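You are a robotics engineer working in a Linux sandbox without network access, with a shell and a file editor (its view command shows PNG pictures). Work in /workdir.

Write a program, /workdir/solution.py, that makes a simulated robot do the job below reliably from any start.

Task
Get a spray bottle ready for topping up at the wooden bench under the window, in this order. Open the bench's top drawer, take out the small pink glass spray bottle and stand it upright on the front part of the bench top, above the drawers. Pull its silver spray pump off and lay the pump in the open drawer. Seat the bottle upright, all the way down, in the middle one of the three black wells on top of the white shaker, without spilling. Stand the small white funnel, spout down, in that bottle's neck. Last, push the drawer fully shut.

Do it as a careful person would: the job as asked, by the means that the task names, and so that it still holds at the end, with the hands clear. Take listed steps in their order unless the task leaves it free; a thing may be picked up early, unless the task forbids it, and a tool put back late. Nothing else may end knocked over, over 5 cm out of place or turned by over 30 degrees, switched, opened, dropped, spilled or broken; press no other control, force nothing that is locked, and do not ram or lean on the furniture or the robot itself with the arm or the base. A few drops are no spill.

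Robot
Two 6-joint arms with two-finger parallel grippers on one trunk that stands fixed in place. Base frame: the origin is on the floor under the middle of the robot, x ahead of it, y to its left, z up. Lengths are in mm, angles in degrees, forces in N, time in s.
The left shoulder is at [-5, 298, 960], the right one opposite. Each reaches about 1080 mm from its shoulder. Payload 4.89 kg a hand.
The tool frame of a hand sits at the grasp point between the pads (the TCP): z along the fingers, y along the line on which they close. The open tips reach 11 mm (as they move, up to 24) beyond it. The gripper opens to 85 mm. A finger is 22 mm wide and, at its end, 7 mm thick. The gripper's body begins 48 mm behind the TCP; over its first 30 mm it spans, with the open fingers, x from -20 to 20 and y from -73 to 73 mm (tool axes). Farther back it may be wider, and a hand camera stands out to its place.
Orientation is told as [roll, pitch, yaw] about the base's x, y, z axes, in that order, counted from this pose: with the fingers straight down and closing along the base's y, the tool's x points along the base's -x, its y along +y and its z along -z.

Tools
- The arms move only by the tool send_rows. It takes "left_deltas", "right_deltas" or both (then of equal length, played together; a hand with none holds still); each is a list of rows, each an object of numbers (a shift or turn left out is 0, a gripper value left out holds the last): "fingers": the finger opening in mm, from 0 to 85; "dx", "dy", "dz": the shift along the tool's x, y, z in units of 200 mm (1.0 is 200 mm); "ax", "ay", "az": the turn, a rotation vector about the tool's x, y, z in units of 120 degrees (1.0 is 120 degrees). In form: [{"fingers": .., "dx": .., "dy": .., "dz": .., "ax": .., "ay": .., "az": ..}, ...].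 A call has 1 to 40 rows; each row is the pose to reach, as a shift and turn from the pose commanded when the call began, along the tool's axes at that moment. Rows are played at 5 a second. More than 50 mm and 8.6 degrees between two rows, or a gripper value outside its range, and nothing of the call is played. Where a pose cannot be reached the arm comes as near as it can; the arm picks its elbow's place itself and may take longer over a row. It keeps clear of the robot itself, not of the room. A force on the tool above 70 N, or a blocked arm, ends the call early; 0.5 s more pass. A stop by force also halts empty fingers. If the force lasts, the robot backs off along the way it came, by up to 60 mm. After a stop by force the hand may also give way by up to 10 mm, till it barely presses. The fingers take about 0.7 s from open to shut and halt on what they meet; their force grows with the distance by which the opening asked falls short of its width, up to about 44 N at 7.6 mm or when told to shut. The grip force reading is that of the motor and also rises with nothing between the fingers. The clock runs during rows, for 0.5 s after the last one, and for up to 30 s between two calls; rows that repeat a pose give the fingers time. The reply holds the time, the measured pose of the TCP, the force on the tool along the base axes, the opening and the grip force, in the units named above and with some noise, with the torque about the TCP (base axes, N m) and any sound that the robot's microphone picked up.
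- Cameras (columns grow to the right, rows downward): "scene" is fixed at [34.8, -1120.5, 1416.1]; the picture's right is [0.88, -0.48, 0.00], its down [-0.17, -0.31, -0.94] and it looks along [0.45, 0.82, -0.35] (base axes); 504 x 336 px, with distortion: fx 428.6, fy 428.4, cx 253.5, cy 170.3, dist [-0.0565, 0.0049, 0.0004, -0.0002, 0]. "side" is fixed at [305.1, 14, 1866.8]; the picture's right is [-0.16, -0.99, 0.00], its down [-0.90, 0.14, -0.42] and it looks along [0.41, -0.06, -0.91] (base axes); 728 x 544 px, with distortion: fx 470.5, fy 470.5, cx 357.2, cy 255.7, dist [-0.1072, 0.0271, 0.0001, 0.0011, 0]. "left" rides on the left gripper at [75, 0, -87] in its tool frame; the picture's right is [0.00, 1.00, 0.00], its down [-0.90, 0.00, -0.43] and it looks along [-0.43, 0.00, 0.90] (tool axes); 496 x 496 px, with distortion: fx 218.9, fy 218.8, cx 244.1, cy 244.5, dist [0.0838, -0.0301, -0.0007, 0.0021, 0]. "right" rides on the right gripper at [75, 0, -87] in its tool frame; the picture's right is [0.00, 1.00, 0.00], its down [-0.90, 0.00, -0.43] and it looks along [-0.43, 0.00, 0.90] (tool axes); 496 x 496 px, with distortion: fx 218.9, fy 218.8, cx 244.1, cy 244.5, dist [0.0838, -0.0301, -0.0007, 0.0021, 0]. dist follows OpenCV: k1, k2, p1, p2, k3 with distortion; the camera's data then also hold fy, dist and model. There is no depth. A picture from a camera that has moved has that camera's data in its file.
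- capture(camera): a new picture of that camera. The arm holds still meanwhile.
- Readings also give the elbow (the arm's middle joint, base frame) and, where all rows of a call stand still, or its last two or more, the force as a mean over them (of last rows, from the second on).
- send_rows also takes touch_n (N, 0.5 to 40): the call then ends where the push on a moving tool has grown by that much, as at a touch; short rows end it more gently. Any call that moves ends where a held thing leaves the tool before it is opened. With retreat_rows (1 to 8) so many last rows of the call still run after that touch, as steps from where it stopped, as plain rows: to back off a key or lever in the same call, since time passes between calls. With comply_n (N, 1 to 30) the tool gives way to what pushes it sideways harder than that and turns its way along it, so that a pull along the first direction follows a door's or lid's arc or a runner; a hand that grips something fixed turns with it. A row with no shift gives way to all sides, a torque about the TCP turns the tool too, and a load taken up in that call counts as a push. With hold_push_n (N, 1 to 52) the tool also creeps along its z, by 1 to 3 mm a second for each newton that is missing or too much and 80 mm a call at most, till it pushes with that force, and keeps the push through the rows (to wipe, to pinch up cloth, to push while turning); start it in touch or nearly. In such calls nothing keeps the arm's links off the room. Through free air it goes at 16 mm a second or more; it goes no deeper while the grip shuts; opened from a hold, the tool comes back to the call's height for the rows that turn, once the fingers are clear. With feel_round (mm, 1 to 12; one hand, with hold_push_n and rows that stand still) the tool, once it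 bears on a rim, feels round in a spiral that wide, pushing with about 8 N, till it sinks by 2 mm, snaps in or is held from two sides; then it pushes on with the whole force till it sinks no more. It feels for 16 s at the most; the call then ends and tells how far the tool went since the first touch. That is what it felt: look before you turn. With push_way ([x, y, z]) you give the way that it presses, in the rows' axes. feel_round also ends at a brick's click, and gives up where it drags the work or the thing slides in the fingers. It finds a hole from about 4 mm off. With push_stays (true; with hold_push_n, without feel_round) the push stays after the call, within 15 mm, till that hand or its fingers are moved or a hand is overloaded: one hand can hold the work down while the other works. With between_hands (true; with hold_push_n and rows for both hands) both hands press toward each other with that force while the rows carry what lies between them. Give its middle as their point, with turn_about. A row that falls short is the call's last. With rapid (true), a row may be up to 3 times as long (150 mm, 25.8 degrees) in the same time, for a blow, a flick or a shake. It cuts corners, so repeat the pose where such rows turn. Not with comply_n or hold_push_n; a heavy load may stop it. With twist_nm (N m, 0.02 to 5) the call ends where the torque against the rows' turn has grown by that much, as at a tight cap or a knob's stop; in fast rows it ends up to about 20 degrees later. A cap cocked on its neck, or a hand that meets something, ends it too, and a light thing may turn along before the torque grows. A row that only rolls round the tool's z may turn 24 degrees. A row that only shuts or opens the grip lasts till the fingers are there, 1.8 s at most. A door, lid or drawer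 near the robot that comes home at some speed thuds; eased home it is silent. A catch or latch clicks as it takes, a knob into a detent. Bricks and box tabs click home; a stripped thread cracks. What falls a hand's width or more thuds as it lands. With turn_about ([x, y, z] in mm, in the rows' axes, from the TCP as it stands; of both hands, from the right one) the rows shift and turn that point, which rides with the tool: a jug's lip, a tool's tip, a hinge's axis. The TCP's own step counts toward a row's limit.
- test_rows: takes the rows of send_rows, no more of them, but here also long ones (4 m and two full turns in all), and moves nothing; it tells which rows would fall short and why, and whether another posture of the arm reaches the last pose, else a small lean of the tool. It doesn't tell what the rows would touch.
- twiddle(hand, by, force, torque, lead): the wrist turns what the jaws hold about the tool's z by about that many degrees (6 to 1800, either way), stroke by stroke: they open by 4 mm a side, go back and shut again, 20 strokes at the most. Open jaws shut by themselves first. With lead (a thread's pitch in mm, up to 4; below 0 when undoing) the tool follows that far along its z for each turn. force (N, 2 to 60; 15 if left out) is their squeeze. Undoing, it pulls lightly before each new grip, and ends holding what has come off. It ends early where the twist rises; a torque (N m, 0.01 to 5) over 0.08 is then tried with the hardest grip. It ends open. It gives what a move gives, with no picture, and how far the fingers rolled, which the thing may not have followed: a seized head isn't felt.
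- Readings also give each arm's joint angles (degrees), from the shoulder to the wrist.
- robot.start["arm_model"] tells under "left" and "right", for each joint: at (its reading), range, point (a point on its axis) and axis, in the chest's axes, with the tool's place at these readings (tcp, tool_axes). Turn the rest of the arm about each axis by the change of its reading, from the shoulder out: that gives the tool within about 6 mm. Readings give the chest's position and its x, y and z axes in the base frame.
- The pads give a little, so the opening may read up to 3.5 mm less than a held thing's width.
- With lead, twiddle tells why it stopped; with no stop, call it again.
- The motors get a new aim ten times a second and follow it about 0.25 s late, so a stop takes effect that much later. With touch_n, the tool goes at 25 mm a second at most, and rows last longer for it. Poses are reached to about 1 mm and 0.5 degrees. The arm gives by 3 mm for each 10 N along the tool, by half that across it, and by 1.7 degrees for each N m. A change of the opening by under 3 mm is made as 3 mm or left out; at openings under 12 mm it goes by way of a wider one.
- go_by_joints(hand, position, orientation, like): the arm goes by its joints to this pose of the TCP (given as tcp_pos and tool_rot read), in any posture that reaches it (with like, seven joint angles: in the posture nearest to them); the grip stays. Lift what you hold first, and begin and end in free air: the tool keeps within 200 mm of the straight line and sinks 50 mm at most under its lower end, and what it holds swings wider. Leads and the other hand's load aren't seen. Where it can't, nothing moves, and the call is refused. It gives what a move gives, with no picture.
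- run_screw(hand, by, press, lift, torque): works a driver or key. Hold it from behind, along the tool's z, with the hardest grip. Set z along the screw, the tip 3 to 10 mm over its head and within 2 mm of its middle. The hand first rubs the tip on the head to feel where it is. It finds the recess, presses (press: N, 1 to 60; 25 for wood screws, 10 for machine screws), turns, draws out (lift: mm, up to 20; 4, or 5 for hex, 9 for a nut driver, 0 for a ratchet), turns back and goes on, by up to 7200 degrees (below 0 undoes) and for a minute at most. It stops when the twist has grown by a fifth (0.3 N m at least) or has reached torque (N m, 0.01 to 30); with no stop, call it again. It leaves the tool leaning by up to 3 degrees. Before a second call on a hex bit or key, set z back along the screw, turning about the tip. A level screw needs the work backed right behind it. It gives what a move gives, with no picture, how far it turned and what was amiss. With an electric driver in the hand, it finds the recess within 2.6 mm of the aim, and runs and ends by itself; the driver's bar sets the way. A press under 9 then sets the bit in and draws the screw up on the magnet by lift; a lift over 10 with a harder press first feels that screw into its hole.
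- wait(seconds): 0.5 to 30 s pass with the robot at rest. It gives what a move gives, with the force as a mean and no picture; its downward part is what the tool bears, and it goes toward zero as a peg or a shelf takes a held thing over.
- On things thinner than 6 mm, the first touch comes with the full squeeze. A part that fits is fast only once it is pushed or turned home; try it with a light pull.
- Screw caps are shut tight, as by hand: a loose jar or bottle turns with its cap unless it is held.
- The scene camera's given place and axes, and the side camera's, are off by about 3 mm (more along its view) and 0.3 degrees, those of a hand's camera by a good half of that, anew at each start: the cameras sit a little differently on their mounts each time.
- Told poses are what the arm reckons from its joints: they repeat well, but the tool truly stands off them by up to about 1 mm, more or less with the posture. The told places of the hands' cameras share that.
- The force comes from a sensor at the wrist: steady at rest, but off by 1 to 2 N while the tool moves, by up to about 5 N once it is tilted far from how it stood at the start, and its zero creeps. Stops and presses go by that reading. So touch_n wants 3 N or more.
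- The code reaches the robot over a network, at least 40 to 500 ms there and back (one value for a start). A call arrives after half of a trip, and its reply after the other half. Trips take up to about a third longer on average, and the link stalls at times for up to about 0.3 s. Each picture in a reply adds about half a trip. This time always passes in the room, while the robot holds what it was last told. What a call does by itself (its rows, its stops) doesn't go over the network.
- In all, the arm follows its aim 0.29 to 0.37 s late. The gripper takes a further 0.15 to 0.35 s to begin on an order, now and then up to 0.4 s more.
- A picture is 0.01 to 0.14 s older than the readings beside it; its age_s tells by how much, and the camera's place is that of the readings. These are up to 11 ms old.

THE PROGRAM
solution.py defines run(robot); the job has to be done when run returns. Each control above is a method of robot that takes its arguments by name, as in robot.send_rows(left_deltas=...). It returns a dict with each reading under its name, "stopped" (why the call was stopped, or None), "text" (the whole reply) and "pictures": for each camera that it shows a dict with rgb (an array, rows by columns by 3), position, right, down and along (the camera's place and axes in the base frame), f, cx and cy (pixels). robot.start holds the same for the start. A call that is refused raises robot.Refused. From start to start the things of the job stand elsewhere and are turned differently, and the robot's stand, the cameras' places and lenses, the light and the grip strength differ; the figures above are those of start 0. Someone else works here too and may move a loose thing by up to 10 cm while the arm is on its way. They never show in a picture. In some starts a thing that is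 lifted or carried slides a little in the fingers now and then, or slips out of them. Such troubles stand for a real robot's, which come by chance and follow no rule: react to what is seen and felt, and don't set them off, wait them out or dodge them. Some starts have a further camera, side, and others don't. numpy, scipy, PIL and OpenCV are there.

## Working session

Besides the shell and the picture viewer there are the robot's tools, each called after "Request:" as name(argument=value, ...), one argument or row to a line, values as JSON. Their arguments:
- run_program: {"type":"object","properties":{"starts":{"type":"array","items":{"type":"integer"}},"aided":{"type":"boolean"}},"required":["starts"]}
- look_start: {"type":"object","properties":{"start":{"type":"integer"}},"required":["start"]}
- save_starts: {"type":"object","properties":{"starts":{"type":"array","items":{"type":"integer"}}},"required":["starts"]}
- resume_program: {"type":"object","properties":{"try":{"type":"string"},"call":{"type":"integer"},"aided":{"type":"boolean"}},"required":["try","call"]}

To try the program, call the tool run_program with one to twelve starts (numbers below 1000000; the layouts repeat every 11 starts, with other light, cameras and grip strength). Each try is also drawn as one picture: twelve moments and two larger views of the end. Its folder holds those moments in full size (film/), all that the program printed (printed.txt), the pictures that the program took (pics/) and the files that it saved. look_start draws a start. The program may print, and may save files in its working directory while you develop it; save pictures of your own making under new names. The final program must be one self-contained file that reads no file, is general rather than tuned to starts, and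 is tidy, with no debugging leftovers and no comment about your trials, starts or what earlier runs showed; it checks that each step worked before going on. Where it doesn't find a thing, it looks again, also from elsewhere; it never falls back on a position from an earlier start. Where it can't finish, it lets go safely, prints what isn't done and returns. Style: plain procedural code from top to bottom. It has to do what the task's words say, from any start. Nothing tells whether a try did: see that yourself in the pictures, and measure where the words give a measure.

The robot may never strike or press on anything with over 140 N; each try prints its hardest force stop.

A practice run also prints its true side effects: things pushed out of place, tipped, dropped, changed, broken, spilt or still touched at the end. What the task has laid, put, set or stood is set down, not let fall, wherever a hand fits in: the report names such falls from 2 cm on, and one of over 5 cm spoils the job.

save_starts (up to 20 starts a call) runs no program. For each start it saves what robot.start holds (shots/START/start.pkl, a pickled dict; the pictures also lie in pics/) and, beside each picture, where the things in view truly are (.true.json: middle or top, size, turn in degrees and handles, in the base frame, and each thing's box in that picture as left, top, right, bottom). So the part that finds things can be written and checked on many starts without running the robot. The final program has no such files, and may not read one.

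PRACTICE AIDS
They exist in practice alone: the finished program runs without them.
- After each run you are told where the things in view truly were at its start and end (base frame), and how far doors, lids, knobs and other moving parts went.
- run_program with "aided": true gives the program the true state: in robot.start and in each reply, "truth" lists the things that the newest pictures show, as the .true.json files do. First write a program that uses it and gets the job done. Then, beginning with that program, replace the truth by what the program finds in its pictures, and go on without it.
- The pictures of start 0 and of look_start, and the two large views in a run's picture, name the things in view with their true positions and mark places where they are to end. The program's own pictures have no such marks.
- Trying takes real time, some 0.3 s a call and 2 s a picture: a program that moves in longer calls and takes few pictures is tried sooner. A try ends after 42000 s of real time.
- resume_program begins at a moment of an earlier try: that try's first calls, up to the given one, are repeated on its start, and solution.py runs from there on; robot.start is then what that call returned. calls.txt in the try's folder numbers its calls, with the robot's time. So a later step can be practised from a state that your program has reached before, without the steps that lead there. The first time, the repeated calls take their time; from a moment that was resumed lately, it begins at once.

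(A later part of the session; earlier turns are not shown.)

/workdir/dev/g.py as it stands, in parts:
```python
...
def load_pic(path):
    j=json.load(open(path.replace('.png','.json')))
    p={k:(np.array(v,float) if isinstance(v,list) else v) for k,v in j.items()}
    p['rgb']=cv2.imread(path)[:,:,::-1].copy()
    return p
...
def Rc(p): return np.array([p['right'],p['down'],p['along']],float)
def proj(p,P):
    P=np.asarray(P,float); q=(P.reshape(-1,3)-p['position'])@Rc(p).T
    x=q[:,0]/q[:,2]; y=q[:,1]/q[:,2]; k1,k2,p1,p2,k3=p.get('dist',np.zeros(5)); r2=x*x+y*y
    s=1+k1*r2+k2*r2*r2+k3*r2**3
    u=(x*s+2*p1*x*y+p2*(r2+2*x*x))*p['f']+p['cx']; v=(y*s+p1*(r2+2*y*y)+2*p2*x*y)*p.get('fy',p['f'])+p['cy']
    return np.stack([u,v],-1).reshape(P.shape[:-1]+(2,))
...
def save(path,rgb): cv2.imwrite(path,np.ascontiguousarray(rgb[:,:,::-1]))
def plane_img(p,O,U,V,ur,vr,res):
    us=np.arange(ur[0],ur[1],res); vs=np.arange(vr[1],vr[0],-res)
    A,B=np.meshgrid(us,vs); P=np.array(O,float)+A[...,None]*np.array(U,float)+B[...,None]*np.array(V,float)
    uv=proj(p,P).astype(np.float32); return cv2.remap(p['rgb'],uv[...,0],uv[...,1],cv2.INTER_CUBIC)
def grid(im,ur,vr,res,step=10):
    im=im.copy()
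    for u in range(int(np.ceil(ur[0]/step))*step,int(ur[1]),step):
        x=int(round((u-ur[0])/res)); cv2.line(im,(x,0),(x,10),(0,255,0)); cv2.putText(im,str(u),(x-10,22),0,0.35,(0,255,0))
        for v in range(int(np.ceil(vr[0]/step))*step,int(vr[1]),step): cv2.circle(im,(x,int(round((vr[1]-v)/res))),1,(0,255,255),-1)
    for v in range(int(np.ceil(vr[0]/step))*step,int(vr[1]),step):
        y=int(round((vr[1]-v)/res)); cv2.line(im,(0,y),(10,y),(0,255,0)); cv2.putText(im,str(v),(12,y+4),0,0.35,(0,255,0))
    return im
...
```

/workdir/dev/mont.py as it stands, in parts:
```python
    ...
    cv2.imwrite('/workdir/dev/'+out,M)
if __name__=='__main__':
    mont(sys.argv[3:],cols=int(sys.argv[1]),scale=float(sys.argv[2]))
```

View /workdir/dev/m.png

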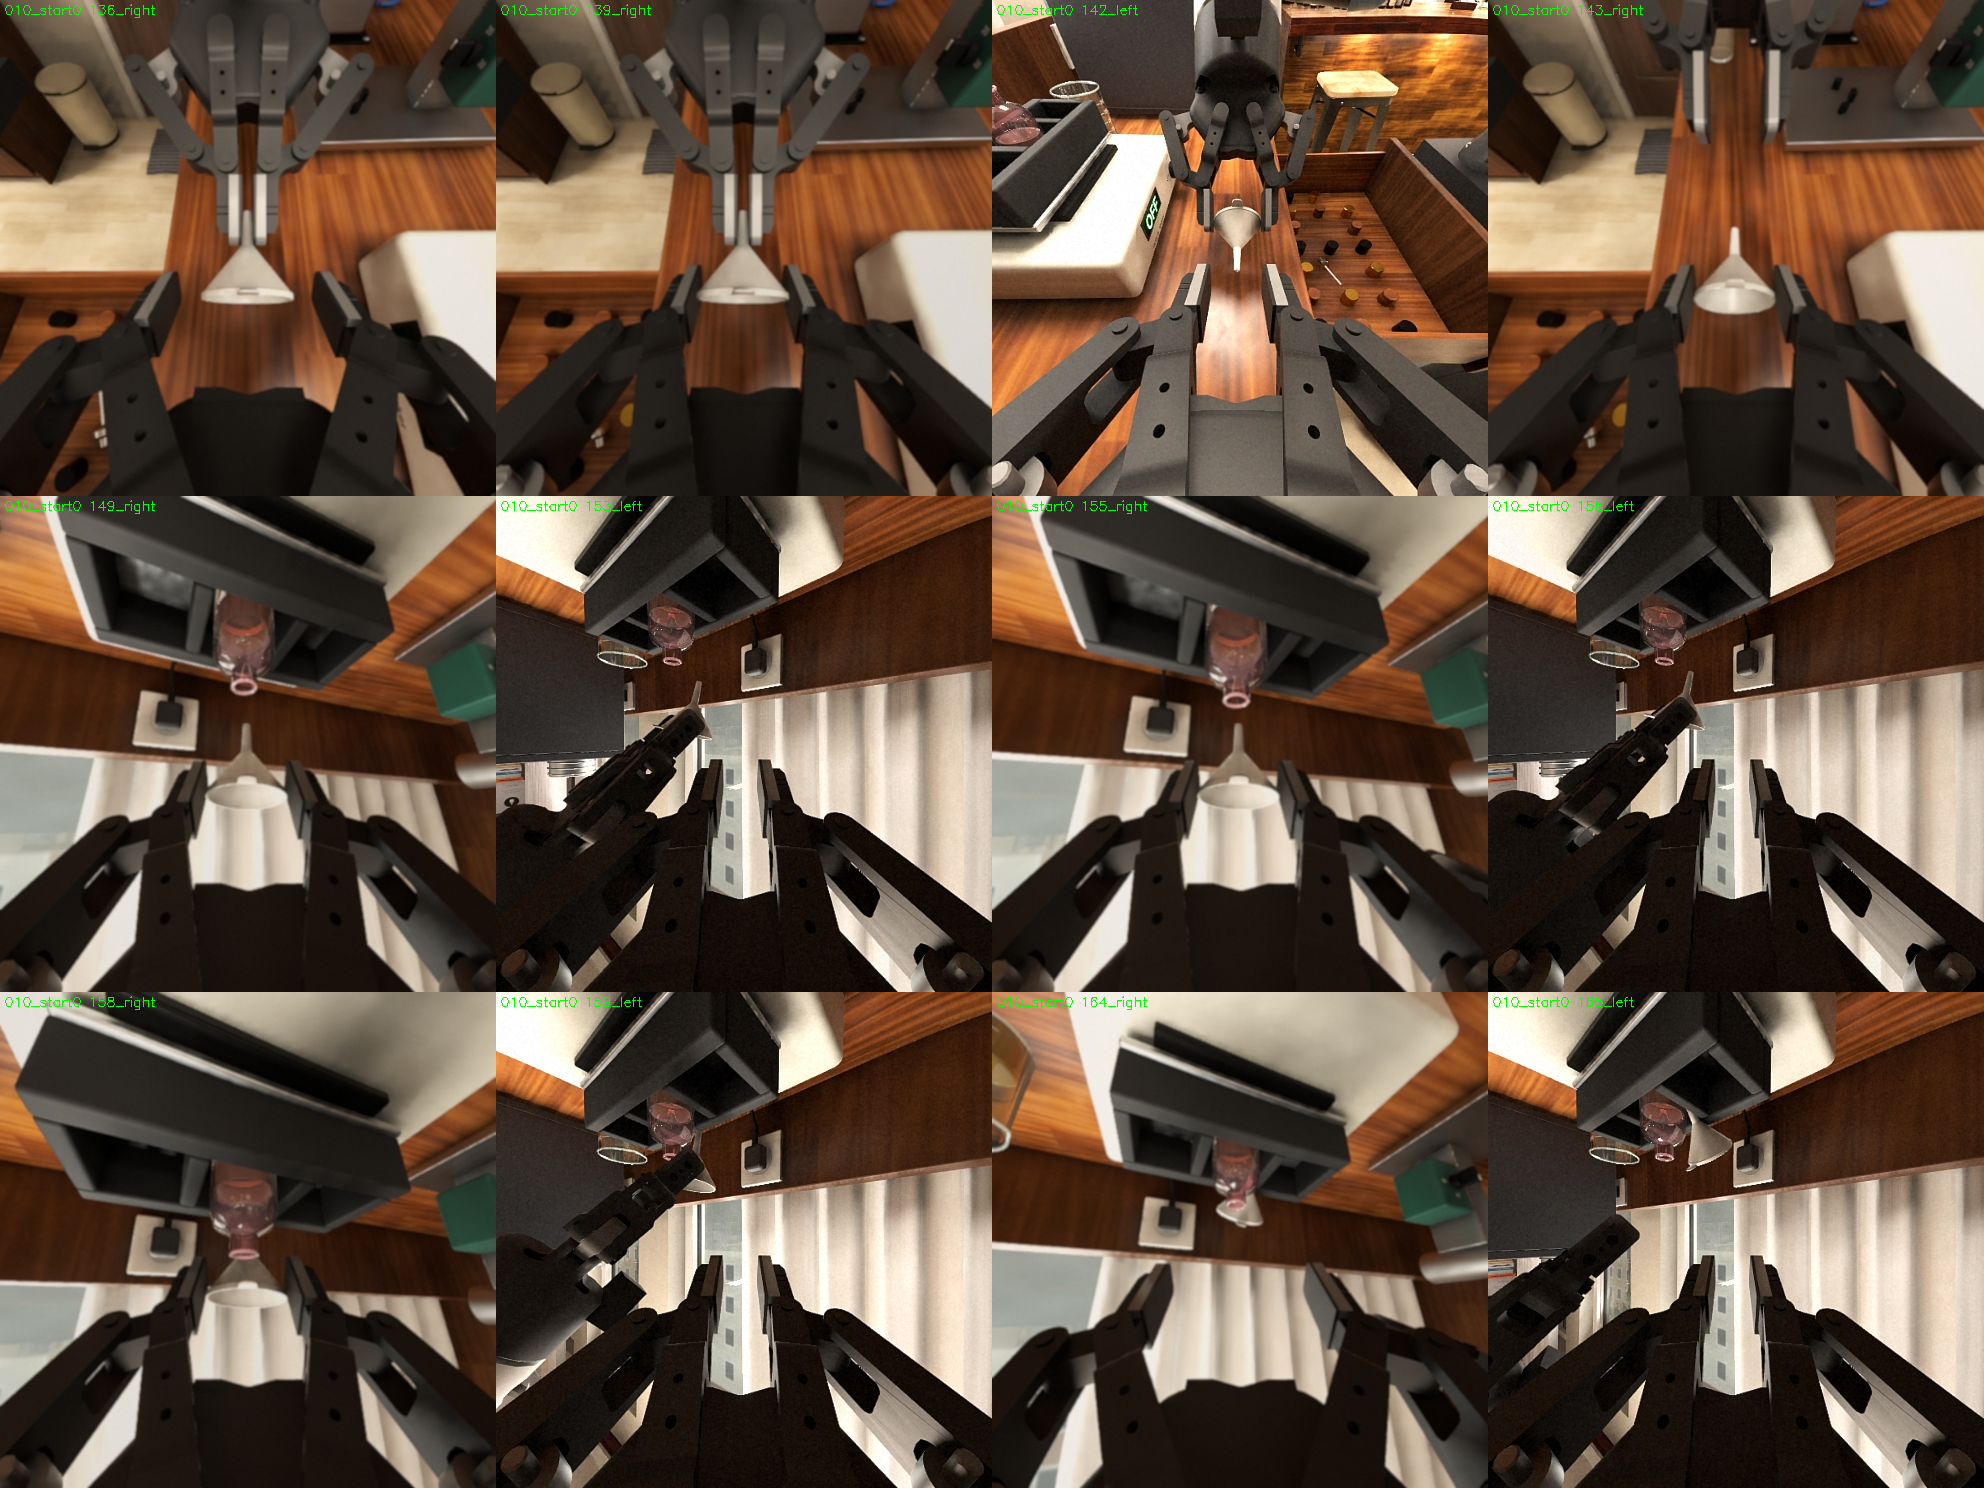

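```bash
cd /workdir/dev; cat > vis0.py <<'E'
import numpy as np, cv2
from scipy.ndimage import maximum_filter
UP=np.array([0,0,1.])
def unit(v):
    v=np.asarray(v,float); return v/np.linalg.norm(v,axis=-1,keepdims=True)
def hand_depth(origin,rays,hands):
    depth=np.full(rays.shape[:2],1e4,np.float32)
    for tcp,axes,width in hands:
        half=width/2; tip=12+13*np.sqrt(max(0,1-(width/85)**2))
        boxes=[([-21,-50,-200],[21,50,-47]),([-38,-45,-200],[38,45,-70])]
        for s in (-1,1):
            boxes+= [([-13,s*half,-25],[13,s*(half+13),tip]),([-20,s*half,-90],[20,s*85,-14])]
        o=(origin-tcp)@axes; inv=1/(rays@axes+1e-9)
        for a,b in boxes:
            ta,tb=(a-o)*inv,(b-o)*inv
            near,far=np.minimum(ta,tb).max(-1),np.maximum(ta,tb).min(-1)
            depth=np.where((far>near)&(near>0),np.minimum(depth,near),depth)
    return depth.astype(np.float32)
def make_view(pic,hands):
    rgb=cv2.GaussianBlur(pic['rgb'].astype(np.float32),(0,0),0.8)
    v=dict(origin=np.array(pic['position'],float),axes=np.array([pic['right'],pic['down'],pic['along']],float),
           lens=np.array([[pic['f'],0,pic['cx']],[0,pic.get('fy',pic['f']),pic['cy']],[0,0,1.]]),dist=np.array(pic.get('dist',np.zeros(5)),float),rgb=pic['rgb'])
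    r,g,b=np.log(rgb+10).transpose(2,0,1)
    feats=np.dstack([(r+g+b)/3,1.2*(r-g),1.2*(g-b)])
    gx,gy=cv2.Sobel(feats,-1,1,0)/8,cv2.Sobel(feats,-1,0,1)/8
    xx,yy,xy=[cv2.GaussianBlur(m.sum(-1),(0,0),0.6) for m in (gx*gx,gy*gy,gx*gy)]
    norm=xx+yy+0.05**2
    v['edges']=np.dstack([(xx-yy)/norm,2*xy/norm])
    v['light']=(r+g+b)/3; v['rg']=r-g; v['gb']=g-b
    h,w=rgb.shape[:2]; grid=np.dstack(np.meshgrid(np.arange(0,w,2)+.5,np.arange(0,h,2)+.5))
    flat=cv2.undistortPoints(grid.reshape(-1,1,2),v['lens'],v['dist']).reshape(grid.shape)
    rays=unit(np.dstack([flat,np.ones(grid.shape[:2])]))@v['axes']
    v['hands']=cv2.resize(cv2.erode(hand_depth(v['origin'],rays,hands),np.ones((3,3))),(w,h),interpolation=cv2.INTER_NEAREST)
    return v
def project(v,P):
    q=(P-v['origin'])@v['axes'].T
    z=np.maximum(q[...,2],1); x,y=np.clip(q[...,0]/z,-1.5,1.5),np.clip(q[...,1]/z,-1.5,1.5)
    k1,k2,p1,p2,k3=v['dist']; r2=x*x+y*y; s=1+r2*(k1+r2*(k2+r2*k3))
    L=v['lens']
    return np.stack([(x*s+2*p1*x*y+p2*(r2+2*x*x))*L[0,0]+L[0,2],(y*s+p1*(r2+2*y*y)+2*p2*x*y)*L[1,1]+L[1,2]],-1).astype(np.float32)
def pick(img,uv,mode=cv2.INTER_LINEAR):
    flat=uv.reshape(-1,2); n=len(flat); flat=np.pad(flat,((0,-n%1024),(0,0))).reshape(-1,1024,2)
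    return cv2.remap(img,flat,None,mode).reshape((-1,)+img.shape[2:])[:n].reshape(uv.shape[:-1]+img.shape[2:])
def seen(v,P,uv): return np.linalg.norm(P-v['origin'],axis=-1)<pick(v['hands'],uv,cv2.INTER_NEAREST)
def outline(shape,foot,axis,eye):
    to_eye=eye-foot; height=(to_eye*axis).sum(-1,keepdims=True); flat=to_eye-height*axis
    d=np.linalg.norm(flat,axis=-1,keepdims=True)+1e-6; u=flat/d; w=np.cross(axis,u)
    u,w,axis,foot=u[:,None],w[:,None],np.broadcast_to(axis,foot.shape)[:,None],foot[:,None]
    P,T,W=[],[],[]
    for kind,weight,*dims in shape:
        if kind=='wall':
            r0,z0,r1,z1=dims; slope=(r1-r0)/(z1-z0); t=(np.arange(6)+.5)/6; t=np.r_[t,t]; side=np.repeat([1,-1],6)
            cos=(r0+slope*(height-z0))/d; ok=np.abs(cos)<1; cos=np.clip(cos,-1,1)
            out=u*cos[...,None]+w*(np.sqrt(1-cos**2)*side)[...,None]
            P.append(foot+out*(r0+(r1-r0)*t)[:,None]+axis*(z0+(z1-z0)*t)[:,None]); T.append(unit(out*slope+axis))
            W.append(weight/12*ok*np.ones(12)*np.hypot(r1-r0,z1-z0)*2)
        else:
            r,z,slope=dims; a=(np.arange(20)+.5)*np.pi/10
            facing=d*np.cos(a)-r-slope*(height-z)>0
            P.append(foot+(u*np.cos(a)[:,None]+w*np.sin(a)[:,None])*r+axis*z); T.append(w*np.cos(a)[:,None]-u*np.sin(a)[:,None])
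            W.append(weight/20*2*np.pi*r*{'ring':facing|True,'near':facing,'far':~facing}[kind])
    return np.concatenate(P,1),np.concatenate(T,1),np.concatenate(W,1)
def edge_sum(v,P,T,W):
    uv=project(v,P); t=project(v,P+T*.5)-uv; n2=(t*t).sum(-1)+1e-9
    e=pick(v['edges'],uv)
    agree=(e[...,0]*(t[...,1]**2-t[...,0]**2)-e[...,1]*2*t[...,0]*t[...,1])/n2
    W=W*np.sqrt(n2); ok=seen(v,P,uv)
    return (agree*W*ok).sum(-1),(W*ok).sum(-1),W.sum(-1)
def edge_score(views,shape,foot,axis=UP):
    got=shown=whole=0
    for v in views:
        a,b,c=edge_sum(v,*outline(shape,foot,axis,v['origin'])); got=got+a/c; shown=shown+b/c
    return got/(shown+0.15*len(views))
CAP=[('ring',1,12.5,28,0),('wall',.7,12.5,0,12.5,28),('near',.5,12.5,0,0)]
BODY=[('wall',.6,20,2,20,50),('near',.4,20,1,0),('far',.6,20,50,0)]
PUMP=[('ring',2,12,77.5,0),('near',1,12,69,0),('wall',2,12,69,12,77.5),('ring',1,5.75,93.5,0),('wall',2,5.75,82,5.75,93.5)]
MOUTH=[('ring',4,6.6,74,0),('wall',2,7.5,64,7.5,74)]
FUNNEL=[('near',1,24,0.5,-.72),('wall',1,24,1,3.8,29),('wall',2,3.8,29,2.8,52.5)]
def plane(xs,ys,z):
    X,Y=np.meshgrid(xs,ys,indexing='ij'); return np.dstack([X,Y,np.full(X.shape,float(z))])
def peaks(score,G,apart,least):
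    top=(score==maximum_filter(score,apart))&(score>least); o=np.argsort(-score[top]); return G[top][o],score[top][o]
E
cat > t.py <<'E'
from g import *
from vis0 import *
import time
def own(p,w):
    R=Rc(p); Rt=np.array([[0,1,0],[-.9,0,-.43],[-.43,0,.9]]); Rt=unit(Rt); Q=R.T@Rt; return [(p['position']-Q@[75,0,-87],Q,w)]
def V(f,w=85): p=load_pic(f); return make_view(p,own(p,w))
if __name__=='__main__':
  for d in ('003_start7','003_start1','003_start5'): print(d,[ (os.path.basename(f),np.round(load_pic(f)['position'])) for f in sorted(glob.glob(f'../runs/{d}/pics/*right.png'))])
  r='../runs/007_start0/pics/'; t=time.time(); vs=[V(r+'023_right.png'),V(r+'026_right.png'),V(r+'028_right.png',66)]; print(time.time()-t)
  G=plane(np.arange(340,630,2.),np.arange(-400,0,2.),717); out=[]
  for sh in (CAP,PUMP,BODY+PUMP):
    t=time.time(); s=edge_score(vs[:2],sh,G.reshape(-1,3)).reshape(G.shape[:2]); print(time.time()-t)
    P,sc=peaks(s,G,9,0.05); print(np.c_[P[:26,:2],sc[:26].round(2)].tolist()); out.append(cv2.resize(np.clip(s*400,0,255).astype(np.uint8),None,fx=3,fy=3))
  im=vs[2]['rgb'].copy(); im[vs[2]['hands']<1000,1]+=60
  top=cv2.cvtColor(np.hstack(out),cv2.COLOR_GRAY2RGB); M=np.zeros((496,top.shape[1]+496,3),np.uint8); M[:top.shape[0],:top.shape[1]]=top; M[:,-496:]=im; save('m.png',M)
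E
python t.py
```

```text
003_start7 [('000_right.png', array([ 348., -366., 1365.])), ('014_right.png', array([ 393., -250., 1087.]))]
003_start1 [('000_right.png', array([ 402., -412., 1303.])), ('014_right.png', array([ 395., -250., 1087.]))]
003_start5 [('000_right.png', array([ 309., -278., 1380.])), ('014_right.png', array([ 395., -151., 1086.]))]
0.28711605072021484
0.9418909549713135
[[424.0, -318.0, 0.73], [426.0, -140.0, 0.72], [496.0, -378.0, 0.7], [426.0, -202.0, 0.69], [566.0, -318.0, 0.69], [496.0, -200.0, 0.66], [496.0, -78.0, 0.65], [564.0, -378.0, 0.64], [424.0, -22.0, 0.64], [564.0, -22.0, 0.61], [564.0, -140.0, 0.61], [496.0, -22.0, 0.56], [566.0, -198.0, 0.54], [562.0, -80.0, 0.49], [568.0, -262.0, 0.49], [426.0, -260.0, 0.48], [426.0, -80.0, 0.41], [494.0, -320.0, 0.38], [542.0, -210.0, 0.29], [550.0, -236.0, 0.27], [530.0, -218.0, 0.23], [362.0, -252.0, 0.18], [362.0, -274.0, 0.17], [362.0, -132.0, 0.17], [362.0, -220.0, 0.17], [362.0, -72.0, 0.16]]
1.248786449432373
[[530.0, -218.0, 0.55], [486.0, -212.0, 0.35], [428.0, -138.0, 0.32], [486.0, -86.0, 0.31], [426.0, -310.0, 0.31], [428.0, -42.0, 0.27], [486.0, -186.0, 0.26], [428.0, -188.0, 0.26], [544.0, -136.0, 0.25], [428.0, -214.0, 0.25], [428.0, -164.0, 0.25], [486.0, -360.0, 0.24], [542.0, -186.0, 0.23], [538.0, -166.0, 0.23], [546.0, -286.0, 0.22], [540.0, -358.0, 0.22], [540.0, -40.0, 0.21], [428.0, -284.0, 0.21], [546.0, -310.0, 0.2], [430.0, -88.0, 0.2], [484.0, -116.0, 0.19], [486.0, -316.0, 0.19], [484.0, -40.0, 0.18], [376.0, -230.0, 0.18], [544.0, -236.0, 0.18], [428.0, -234.0, 0.18]]
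2.1178364753723145
[[530.0, -218.0, 0.54], [486.0, -212.0, 0.3], [486.0, -88.0, 0.27], [426.0, -308.0, 0.25], [428.0, -138.0, 0.24], [428.0, -188.0, 0.22], [428.0, -42.0, 0.22], [428.0, -214.0, 0.21], [486.0, -186.0, 0.21], [486.0, -360.0, 0.21], [544.0, -136.0, 0.2], [428.0, -164.0, 0.19], [538.0, -166.0, 0.18], [546.0, -310.0, 0.18], [376.0, -230.0, 0.18], [540.0, -358.0, 0.17], [430.0, -88.0, 0.16], [376.0, -262.0, 0.16], [376.0, -116.0, 0.16], [544.0, -186.0, 0.16], [542.0, -40.0, 0.16], [484.0, -310.0, 0.15], [428.0, -284.0, 0.15], [544.0, -284.0, 0.15], [484.0, -116.0, 0.14], [508.0, -200.0, 0.14]]
```

View /workdir/dev/m.png

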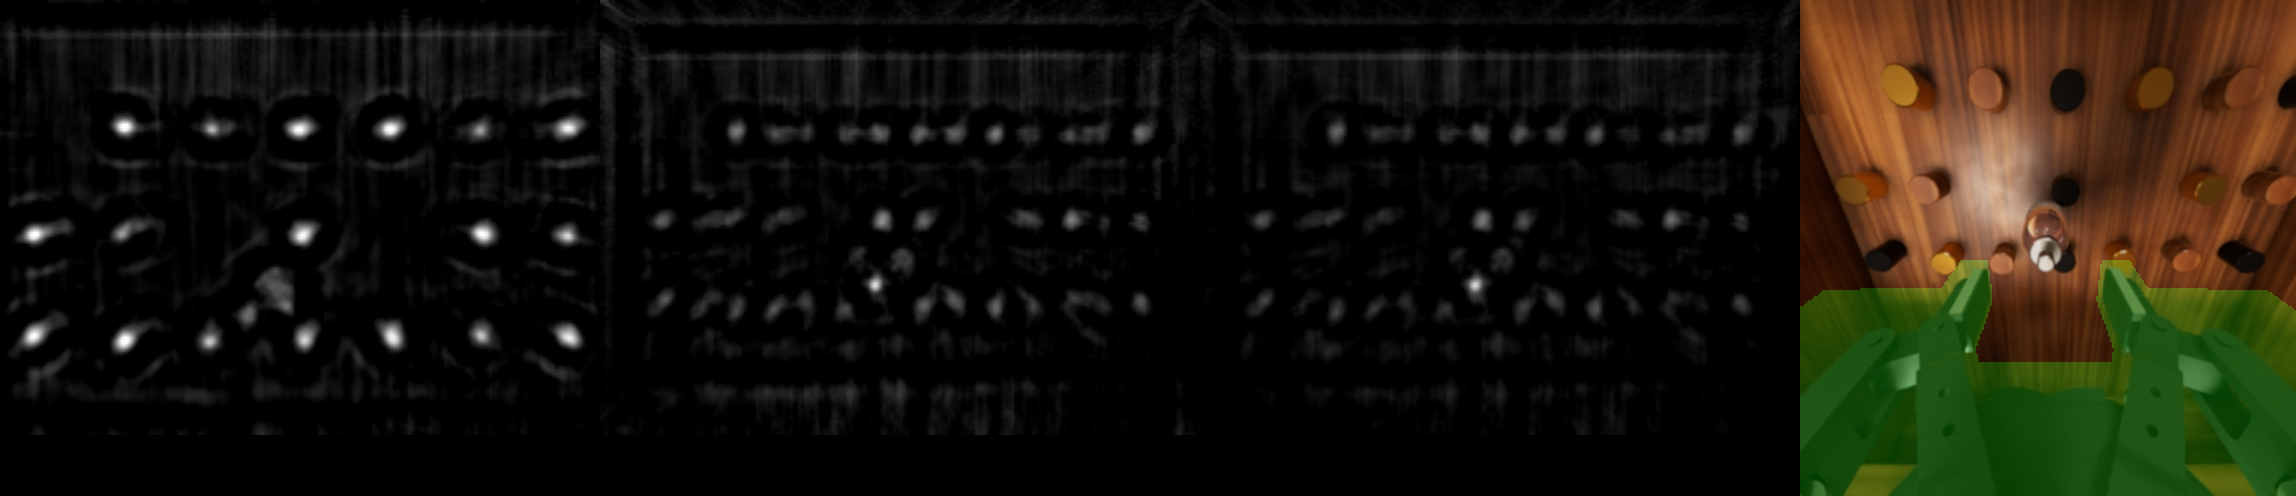

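```bash
cd /workdir/dev; cat > t2.py <<'E'
from t import *
r='../runs/007_start0/pics/'; O=np.array([630,-200,0.])
ims=[]
for n in ('003_right','010_left','012_left'):
    p=load_pic(r+n+'.png'); ims.append(grid(plane_img(p,O+[0,0,798],[0,-1,0],[1,0,0],(-100,100),(-60,40),0.33),(-100,100),(-60,40),0.33,20))
a=np.hstack(ims); ims=[]
for n in ('006_right','088_right','146_right'):
    p=load_pic(r+n+'.png'); p['rgb']=(255*(p['rgb']/255.)**0.55).astype(np.uint8); ims.append(grid(plane_img(p,O+[290,90,1020],[0,-1,0],[1,0,0],(-100,100),(-60,60),0.33),(-100,100),(-60,60),0.33,10))
save('m.png',np.vstack([a,np.hstack(ims)]))
E
python t2.py
```

```text
(no output)
```

View /workdir/dev/m.png

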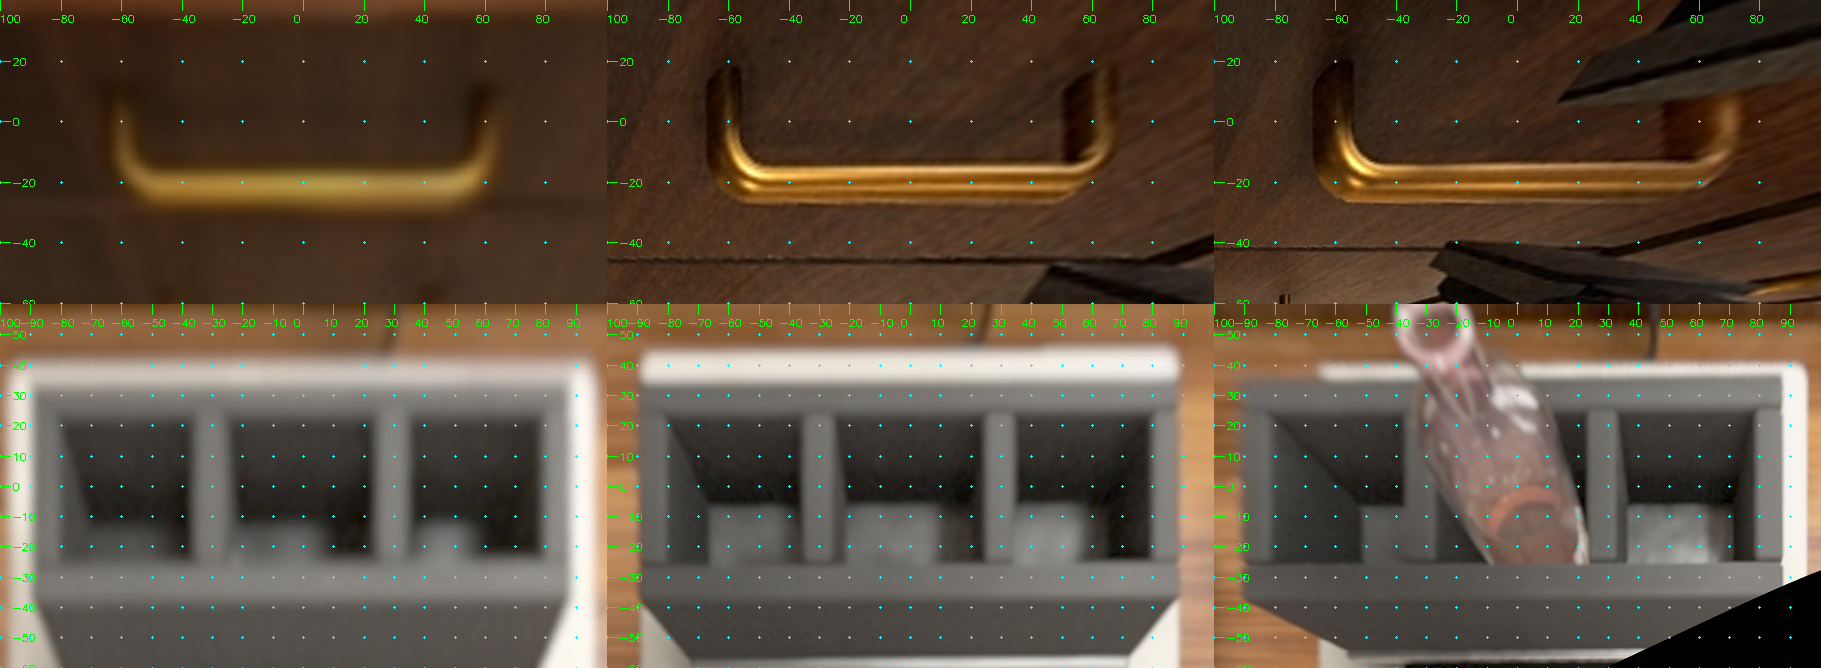

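```bash
cd /workdir/dev; cat > vis.py <<'E'
# ---------------------------------------------------------------- pictures

def hand_depth(origin, rays, hands):
    """Distance along each ray to the nearest gripper, which is taken as a few boxes."""
    depth = np.full(rays.shape[:2], 1e4)
    for tcp, axes, width in hands:
        half = width / 2
        tip = 12 + 13 * np.sqrt(max(0, 1 - (width / 85) ** 2))
        boxes = [([-21, -50, -200], [21, 50, -47]), ([-38, -45, -200], [38, 45, -70])]
        for side in (-1, 1):
            boxes.append(([-13, side * half, -25], [13, side * (half + 13), tip]))
            boxes.append(([-20, side * half, -90], [20, side * 85, -18]))
        start, slowness = (origin - tcp) @ axes, 1 / (rays @ axes + 1e-9)
        for low, high in boxes:
            a, b = (low - start) * slowness, (high - start) * slowness
            near, far = np.minimum(a, b).max(-1), np.maximum(a, b).min(-1)
            depth = np.where((far > near) & (near > 0), np.minimum(depth, near), depth)
    return depth.astype(np.float32)


def make_view(picture, origin, axes, hands):
    """A picture made ready for matching: edge directions, colour maps and what the hands hide."""
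    rgb = cv2.GaussianBlur(picture["rgb"].astype(np.float32), (0, 0), 0.8)
    r, g, b = np.log(rgb + 10).transpose(2, 0, 1)
    light = (r + g + b) / 3
    colour = np.dstack([light, 1.2 * (r - g), 1.2 * (g - b)])
    gx, gy = cv2.Sobel(colour, -1, 1, 0) / 8, cv2.Sobel(colour, -1, 0, 1) / 8
    xx, yy, xy = [cv2.GaussianBlur(m.sum(-1), (0, 0), 0.6) for m in (gx * gx, gy * gy, gx * gy)]
    lens = np.array([[picture["f"], 0, picture["cx"]],
                     [0, picture.get("fy", picture["f"]), picture["cy"]], [0, 0, 1.0]])
    dist = np.array(picture.get("dist", np.zeros(5)), float)
    rows, columns = light.shape
    pixels = np.dstack(np.meshgrid(np.arange(0.5, columns, 2), np.arange(0.5, rows, 2)))
    flat = cv2.undistortPoints(pixels.reshape(-1, 1, 2), lens, dist).reshape(pixels.shape)
    rays = unit(np.dstack([flat, np.ones(flat.shape[:2])])) @ axes
    depth = cv2.erode(hand_depth(origin, rays, hands), np.ones((3, 3)))
    return {"origin": origin, "axes": axes, "lens": lens, "dist": dist,
            "edges": np.dstack([xx - yy, 2 * xy]) / (xx + yy + 0.05 ** 2)[..., None],
            "hands": cv2.resize(depth, (columns, rows), interpolation=cv2.INTER_NEAREST),
            "dark": -light,
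            "white": light - 1.5 * np.abs(r - b),
            "brass": (g - b) - (r - g) + 0.4 * light,
            "pink": 0.5 * light + np.minimum(r - g, 0.3) - 2 * (g - b)}


def project(view, points):
    """Pixel positions of points."""
    local = (points - view["origin"]) @ view["axes"].T
    depth = np.maximum(local[..., 2], 1)
    x, y = np.clip(local[..., 0] / depth, -1.5, 1.5), np.clip(local[..., 1] / depth, -1.5, 1.5)
    k1, k2, p1, p2, k3 = view["dist"]
    r2 = x * x + y * y
    radial = 1 + r2 * (k1 + r2 * (k2 + r2 * k3))
    bent = np.stack([x * radial + 2 * p1 * x * y + p2 * (r2 + 2 * x * x),
                     y * radial + 2 * p2 * x * y + p1 * (r2 + 2 * y * y)], -1)
    return (bent * np.diag(view["lens"])[:2] + view["lens"][:2, 2]).astype(np.float32)


def sample(image, pixels, mode=cv2.INTER_LINEAR):
    """Values of an image at pixel positions; zero outside of it."""
    count = pixels.size // 2
    table = np.pad(pixels.reshape(-1, 2), ((0, -count % 1024), (0, 0))).reshape(-1, 1024, 2)
    values = cv2.remap(image, table, None, mode).reshape((-1,) + image.shape[2:])
    return values[:count].reshape(pixels.shape[:-1] + image.shape[2:])


def in_sight(view, points, pixels):
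    """Which points lie in the picture and are not behind a gripper."""
    distance = np.linalg.norm(points - view["origin"], axis=-1)
    return distance < sample(view["hands"], pixels, cv2.INTER_NEAREST)


# ---------------------------------------------------------------- matching shapes

def round_frame(foot, axis, eye):
    """For round things: the ways toward the eye and across, and the eye's distance and height."""
    height = ((eye - foot) * axis).sum(-1, keepdims=True)
    level = eye - foot - height * axis
    distance = np.linalg.norm(level, axis=-1, keepdims=True) + 1e-6
    toward = level / distance
    return toward[:, None], np.cross(axis, toward)[:, None], distance, height


def outline(shape, foot, axis, eye):
    """Points, directions and weights of the edges that a round thing shows to an eye."""
    toward, across, distance, height = round_frame(foot, axis, eye)
    axis, foot = np.broadcast_to(axis, foot.shape)[:, None], foot[:, None]
    parts = []
    for kind, weight, *size in shape:
        if kind == "wall":
            r0, z0, r1, z1 = size
            slope, share = (r1 - r0) / (z1 - z0), np.tile(np.arange(0.5, 6) / 6, 2)[:, None]
            cos = (r0 + slope * (height - z0)) / distance
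            sin = np.sqrt(np.maximum(1 - cos ** 2, 0)) * np.repeat([1, -1], 6)
            out = toward * np.clip(cos, -1, 1)[..., None] + across * sin[..., None]
            parts.append((foot + out * (r0 + (r1 - r0) * share) + axis * (z0 + (z1 - z0) * share),
                          unit(out * slope + axis), (sin != 0) * weight * np.hypot(r1 - r0, z1 - z0) / 6))
        else:
            r, z, slope = size
            angle = np.arange(0.5, 20) * np.pi / 10
            cos, sin = np.cos(angle)[:, None], np.sin(angle)[:, None]
            facing = distance * cos.T - r - slope * (height - z) > 0
            shown = {"ring": facing | True, "near": facing, "far": ~facing}[kind]
            parts.append((foot + (toward * cos + across * sin) * r + axis * z,
                          across * cos - toward * sin, shown * weight * r * np.pi / 10))
    return [np.concatenate(column, 1) for column in zip(*parts)]


def edge_match(views, edges_for):
    """How well the pictures' edges run along a model's, from -1 to 1, for each of its poses."""
    agreed, shown = 0, 0.15 * len(views)
    for view in views:
        points, ways, weights = edges_for(view["origin"])
        pixels = project(view, points)
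        dx, dy = np.moveaxis(project(view, points + 0.5 * ways) - pixels, -1, 0)
        length2, edges = dx * dx + dy * dy + 1e-9, sample(view["edges"], pixels)
        agreement = (edges[..., 0] * (dy * dy - dx * dx) - edges[..., 1] * 2 * dx * dy) / length2
        weights = weights * np.sqrt(length2)
        weights = weights / (weights.sum(-1, keepdims=True) + 1e-9) * in_sight(view, points, pixels)
        agreed, shown = agreed + (agreement * weights).sum(-1), shown + weights.sum(-1)
    return agreed / shown


def colour_match(views, colour, pairs_for):
    """How much more of a colour a model's inner points show than their outer partners, -1 to 1."""
    more, shown = 0, 0.15 * len(views)
    for view in views:
        inner, outer = pairs_for(view["origin"])
        a, b = project(view, inner), project(view, outer)
        both = in_sight(view, inner, a) & in_sight(view, outer, b)
        contrast = np.tanh(2 * (sample(view[colour], a) - sample(view[colour], b)))
        more, shown = more + (contrast * both).mean(-1), shown + both.mean(-1)
    return more / shown


def round_edges(views, shape, foot, axis=UP):
    return edge_match(views, lambda eye: outline(shape, foot, axis, eye))


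def round_colour(views, colour, inner, outer, foot, axis=UP):
    return colour_match(views, colour, lambda eye: [outline(s, foot, axis, eye)[0] for s in (inner, outer)])


def placed(points, poses):
    """Model points moved to each of the poses (x, y, z, yaw)."""
    x, y, z = np.asarray(points, float).T
    cos, sin = np.cos(np.radians(poses[:, 3:])), np.sin(np.radians(poses[:, 3:]))
    return np.stack([x * cos - y * sin, x * sin + y * cos, z + 0 * cos], -1) + poses[:, None, :3]


def lattice(*ranges):
    """All combinations of the values given for each coordinate."""
    return np.stack(np.meshgrid(*[np.atleast_1d(r) for r in ranges], indexing="ij"), -1).astype(float)


def scores_of(score, poses):
    flat = poses.reshape(-1, poses.shape[-1])
    return np.concatenate([score(flat[i:i + 4000]) for i in range(0, len(flat), 4000)]).reshape(poses.shape[:-1])


def refine(score, pose, steps):
    """Climb from a pose to the nearest best score; a step of zero keeps that coordinate."""
    moves = lattice(*[[0, -step, step] if step else [0] for step in steps]).reshape(-1, len(steps))
    pose, scale = np.array(pose, float), 1.0
    for _ in range(40):
        values = score(pose + moves * scale)
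        best = values.argmax()
        pose = pose + moves[best] * scale
        scale *= 0.5 if best == 0 else 1
        if scale < 0.1:
            break
    return pose, values[best]


def peaks(score, poses, apart=5):
    """The poses of a lattice at which the score is locally best, the best first."""
    values = scores_of(score, poses)
    top = values == maximum_filter(values, apart)
    order = np.argsort(-values[top])
    return poses[top][order], values[top][order]


def best_fit(score, poses, steps):
    """The best pose and its score, from a search over a lattice."""
    return max((refine(score, pose, steps) for pose in peaks(score, poses)[0][:4]), key=lambda fit: fit[1])


# ---------------------------------------------------------------- the things of the job

def handle_score(views, poses):
    """A brass bar on two legs; the pose is the middle of the bar."""
    bar = np.linspace(-52, 52, 7)
    inner = [(0, y, 0) for y in bar] * 2 + [(x, s * 60, 0) for x in (5, 12, 19) for s in (-1, 1)]
    outer = [(x, y, 0) for x in (-12, 12) for y in bar] + [(x, s * 74, 0) for x in (5, 12, 19) for s in (-1, 1)]
    inner, outer = inner + [(x, s * 60, 0) for x in (19, 25) for s in (-1, 1)], outer + [(x, s * 46, 0) for x in (19, 25) for s in (-1, 1)]
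    ends = placed([(0, 0, 0), (0, 1, 0)], poses)
    return (colour_match(views, "brass", lambda eye: (placed(inner, poses), placed(outer, poses)))
            + round_edges(views, HANDLE, ends[:, 0], ends[:, 1] - ends[:, 0])) / 2


def rack_score(views, poses):
    """The rims of the black rack and its three wells; the pose is the middle of its top."""
    points, ways, inner, outer = [], [], [], []
    for x, y0, y1 in RACK_RIMS:
        for share in np.linspace(0.15, 0.85, 4):
            points += [(s * x, y0 + (y1 - y0) * share, 0) for s in (-1, 1)] + [(x * (2 * share - 1), y, 0) for y in (y0, y1)]
            ways += [(0, 1, 0)] * 2 + [(1, 0, 0)] * 2
    for share in np.linspace(-0.9, 0.9, 5):
        inner += [(31, 89 * share, 0), (36 * share, 84, 0), (36 * share, -84, 0)]
        outer += [(41, 89 * share, 0), (36 * share, 94, 0), (36 * share, -94, 0)]
    points, ways = placed(points, poses), placed(ways, poses) - poses[:, None, :3]
    return (2 * edge_match(views, lambda eye: (points, ways, np.ones(points.shape[:2])))
            + colour_match(views, "dark", lambda eye: (placed(inner, poses), placed(outer, poses)))) / 3


def pumped_score(views, foot, axis=UP):
    """The bottle with its silver pump on."""
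    silver = round_colour(views, "white", [("ring", 1, 9, 77.5, 0)], [("ring", 1, 16, 75, 0)], foot, axis)
    return (2 * round_edges(views, BODY + PUMP, foot, axis) + silver) / 3


def open_score(views, foot, axis=UP):
    """The open bottle, whose mouth shows as a bright pink ring."""
    ring = [("ring", 1, 6.6, 74, 0)]
    pink = round_colour(views, "pink", ring * 2, [("ring", 1, 11, 74, 0), ("ring", 1, 2.5, 74, 0)], foot, axis)
    return (round_edges(views, BODY + MOUTH, foot, axis) + pink) / 2


def funnel_score(views, mouth, axis=UP):
    """The white funnel; the axis runs from the middle of its mouth to its spout."""
    inner = [("near", 1, 20, 3, 0), ("wall", 1, 20, 3, 2, 27), ("wall", 1, 0.5, 31, 0.5, 50)]
    outer = [("near", 1, 29, -2, 0), ("wall", 1, 27, 4, 8, 31), ("wall", 1, 7.5, 33, 6.5, 52)]
    return (round_edges(views, FUNNEL, mouth, axis) + round_colour(views, "white", inner, outer, mouth, axis)) / 2
E
cat > head.py <<'E'
import numpy as np, cv2
from scipy.ndimage import maximum_filter
UP=np.array([0,0,1.])
def unit(v):
    v=np.asarray(v,float); return v/np.linalg.norm(v,axis=-1,keepdims=True)
CAP=[('ring',1,12.5,28,0),('wall',.7,12.5,0,12.5,28),('near',.5,12.5,0,0)]
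BODY=[('wall',.6,20,2,20,50),('near',.4,20,1,0),('far',.6,20,50,0)]
PUMP=[('ring',2,12,77.5,0),('near',1,12,69,0),('wall',2,12,69,12,77.5),('ring',1,5.75,93.5,0),('wall',2,5.75,82,5.75,93.5)]
MOUTH=[('ring',4,6.6,74,0),('wall',2,7.5,64,7.5,74)]
FUNNEL=[('near',1,24,0.5,-.72),('wall',1,24,1,3.8,29),('wall',2,3.8,29,2.8,52.5)]
HANDLE=[('wall',1,4.8,-50,4.8,50)]
RACK_RIMS=[(36,-89,89),(25,-25,25),(25,-80,-35),(25,35,80)]
E
cat > t.py <<'E'
from g import *
exec(open('head.py').read()); exec(open('vis.py').read())
import time
np.set_printoptions(precision=2,suppress=True,linewidth=160)
def own(p,w):
    R=Rc(p); Rt=np.array([[0,1,0],[-.9,0,-.43],[-.43,0,.9]]); Rt=unit(Rt); Q=R.T@Rt; return [(p['position']-Q@[75,0,-87],Q,w)]
def V(f,w=85): p=load_pic(f); return make_view(p,p['position'],Rc(p),own(p,w))
def rep(tag,score,L,steps,true):
    t=time.time(); P,s=peaks(score,L); p,v=best_fit(score,L,steps); far=np.linalg.norm((P-p)[:,:2],axis=1)>12
    print(tag,'err',p-true,'score %.2f'%v,'next',s[far][:2],'%.1fs'%(time.time()-t))
A=np.arange
if __name__=='__main__':
    for i in range(20):
        vs=[V(f'../shots/{i}/pics/000_{h}.png') for h in ('left','right')]
        H=[t for f in glob.glob(f'../shots/{i}/pics/*.true.json') for t in json.load(open(f)) if 'drawer' in t['name']][0]['handles'][0]
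        rep(f'handle {i}',lambda p:handle_score(vs,p),lattice(A(450,800,4),A(-500,150,8),798,0),[2,2,0,1],np.r_[H,0])
    r='../runs/007_start0/pics/'; O=np.array([630,-200,0.])
    for ns in (['010_left'],['012_left'],['003_right']):
        vs=[V(r+n+'.png',26) for n in ns]; rep(ns,lambda p:handle_score(vs,p),lattice(A(590,640,3),A(-230,-170,4),798,0),[2,2,0,1],[609,-200,798,0])
    for ns in (['006_right'],['088_right'],['006_right','088_right']):
        vs=[V(r+n+'.png') for n in ns]; rep(ns,lambda p:rack_score(vs,p),lattice(A(800,1050,4),A(-300,100,4),1020,0),[2,2,0,1],[920,-110,1020,0])
    for ns,z,tr in ((['023_right','026_right'],717,[530,-218]),(['028_right'],717,[530,-218]),(['042_right'],900,[681,-140]),(['045_right'],900,[681,-140]),(['047_right'],900,[681,-140])):
        vs=[V(r+n+'.png',70) for n in ns]; rep(ns,lambda p:pumped_score(vs,p),lattice(A(-100,100,2.5)+tr[0],A(-100,100,2.5)+tr[1],z),[1,1,0],tr+[z])
    for ns,z,tr in ((['084_left'],900,[680,-138]),(['090_right'],900,[680,-138]),(['093_right'],900,[680,-138]),(['067_right'],900,[680,-138]),(['146_right'],984,[920,-110]),(['150_left'],984,[920,-110]),(['113_left'],984,[920,-110])):
        vs=[V(r+n+'.png',70) for n in ns]; rep(ns,lambda p:open_score(vs,p),lattice(A(-100,100,2.5)+tr[0],A(-100,100,2.5)+tr[1],z),[1,1,0],tr+[z])
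    for ns in (['116_left'],['119_left'],['121_left']):
        tr=[723,230]; vs=[V(r+n+'.png',60) for n in ns]; rep(ns,lambda p:funnel_score(vs,p),lattice(A(-100,200,3)+tr[0],A(-300,300,3)+tr[1],900),[1,1,0],tr+[900])
E
python t.py; grep -A1 "true spray flacon \[9" ../runs/007_start0/printed.txt | cut -c1-70| tail -4
```

```text
      true funnel [736.0, 64.0, 909.0] 20.0 111
--
      true spray flacon [921.0, -109.0, 1021.0] 179.0 0
      true funnel [736.0, 64.0, 909.0] 20.0 111Traceback (most recent call last):
  File "/workdir/dev/t.py", line 15, in <module>
    H=[t for f in glob.glob(f'../shots/{i}/pics/*.true.json') for t in json.load(open(f)) if 'drawer' in t['name']][0]['handles'][0]
                                                                                                         ~^^^^^^^^
TypeError: string indices must be integers, not 'str'
```

```bash
cd /workdir/dev; sed -i "s/for t in json.load(open(f)) if/for t in json.load(open(f))['things'] if/" t.py; python t.py
```

```text
handle 0 err [-1.5 -2.5  0.   0.5] score 0.71 next [0.32 0.31] 0.2s
handle 1 err [-0.25 -4.25  0.    0.5 ] score 0.67 next [0.36 0.34] 0.2s
handle 2 err [-3.5  -1.25  0.   -0.5 ] score 0.72 next [0.44 0.36] 0.2s
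handle 3 err [-0.75 -0.25  0.    0.25] score 0.73 next [0.45 0.39] 0.2s
handle 4 err [-1.   -0.5   0.   -0.38] score 0.69 next [0.42 0.37] 0.2s
handle 5 err [ 1.   -3.75  0.    0.25] score 0.73 next [0.44 0.38] 0.2s
handle 6 err [ 1.25 -3.5   0.    0.12] score 0.70 next [0.42 0.34] 0.2s
handle 7 err [ 0.75 -1.75  0.   -0.12] score 0.72 next [0.46 0.45] 0.2s
handle 8 err [-2.5 -0.5  0.   0.5] score 0.66 next [0.38 0.3 ] 0.2s
handle 9 err [-3.   -2.5   0.    0.75] score 0.61 next [0.41 0.37] 0.3s
handle 10 err [ 1.   -1.5   0.    0.12] score 0.69 next [0.42 0.42] 0.2s
handle 11 err [-0.75 -2.75  0.    0.25] score 0.69 next [0.37 0.37] 0.2s
handle 12 err [-2.5 -4.5  0.   1. ] score 0.68 next [0.47 0.46] 0.2s
handle 13 err [-1.   -4.    0.   -0.38] score 0.70 next [0.45 0.38] 0.2s
handle 14 err [ 0.5 -3.5  0.   0.5] score 0.69 next [0.43 0.37] 0.2s
handle 15 err [-4.   -3.75  0.    1.12] score 0.67 next [0.38 0.36] 0.2s
handle 16 err [-0.5  -2.25  0.    0.62] score 0.66 next [0.39 0.32] 0.2s
handle 17 err [-1.25 -1.    0.   -0.38] score 0.64 next [0.33 0.32] 0.2s
handle 18 err [-0.75 -4.25  0.    0.25] score 0.67 next [0.42 0.41] 0.2s
handle 19 err [ 0.   -2.75  0.    0.25] score 0.72 next [0.41 0.4 ] 0.2s
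['010_left'] err [ 0.75 -1.75  0.    1.25] score 0.76 next [0.58 0.51] 0.0s
['012_left'] err [ 1.5  -2.75  0.    0.38] score 0.75 next [0.57 0.11] 0.0s
['003_right'] err [-1.25 -0.5   0.    0.  ] score 0.75 next [0.48 0.04] 0.0s
['006_right'] err [-2.25  1.    0.    0.12] score 0.78 next [0.42 0.37] 0.2s
['088_right'] err [-2.    0.75  0.    0.12] score 0.64 next [0.36 0.34] 0.2s
['006_right', '088_right'] err [-2.    0.75  0.    0.12] score 0.71 next [0.39 0.34] 0.4s
['023_right', '026_right'] err [-0.62  0.12  0.  ] score 0.64 next [0.28 0.27] 1.0s
['028_right'] err [-1.12  1.5   0.  ] score 0.62 next [0.25 0.19] 0.5s
['042_right'] err [-0.25  1.38  0.  ] score 0.60 next [0.29 0.29] 0.5s
['045_right'] err [-54.5   65.75   0.  ] score 0.32 next [0.31 0.29] 0.5s
['047_right'] err [46.38  9.88  0.  ] score 0.26 next [0.24 0.23] 0.5s
['084_left'] err [1.88 0.62 0.  ] score 0.68 next [0.22 0.19] 0.4s
['090_right'] err [-4.25  0.5   0.  ] score 0.24 next [0.21 0.21] 0.4s
['093_right'] err [0.5  1.25 0.  ] score 0.26 next [0.25 0.24] 0.4s
['067_right'] err [3.25 4.62 0.  ] score 0.20 next [0.17 0.16] 0.4s
['146_right'] err [-0.5   1.38  0.  ] score 0.60 next [0.24 0.24] 0.4s
['150_left'] err [-1.    4.62  0.  ] score 0.54 next [0.26 0.23] 0.4s
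['113_left'] err [-1.   4.5  0. ] score 0.52 next [0.34 0.24] 0.4s
['116_left'] err [ 4.88 -0.75  0.  ] score 0.62 next [0.44 0.39] 0.9s
['119_left'] err [3.5 1.  0. ] score 0.60 next [0.39 0.38] 0.9s
['121_left'] err [3.62 0.88 0.  ] score 0.78 next [0.46 0.45] 0.9s
```

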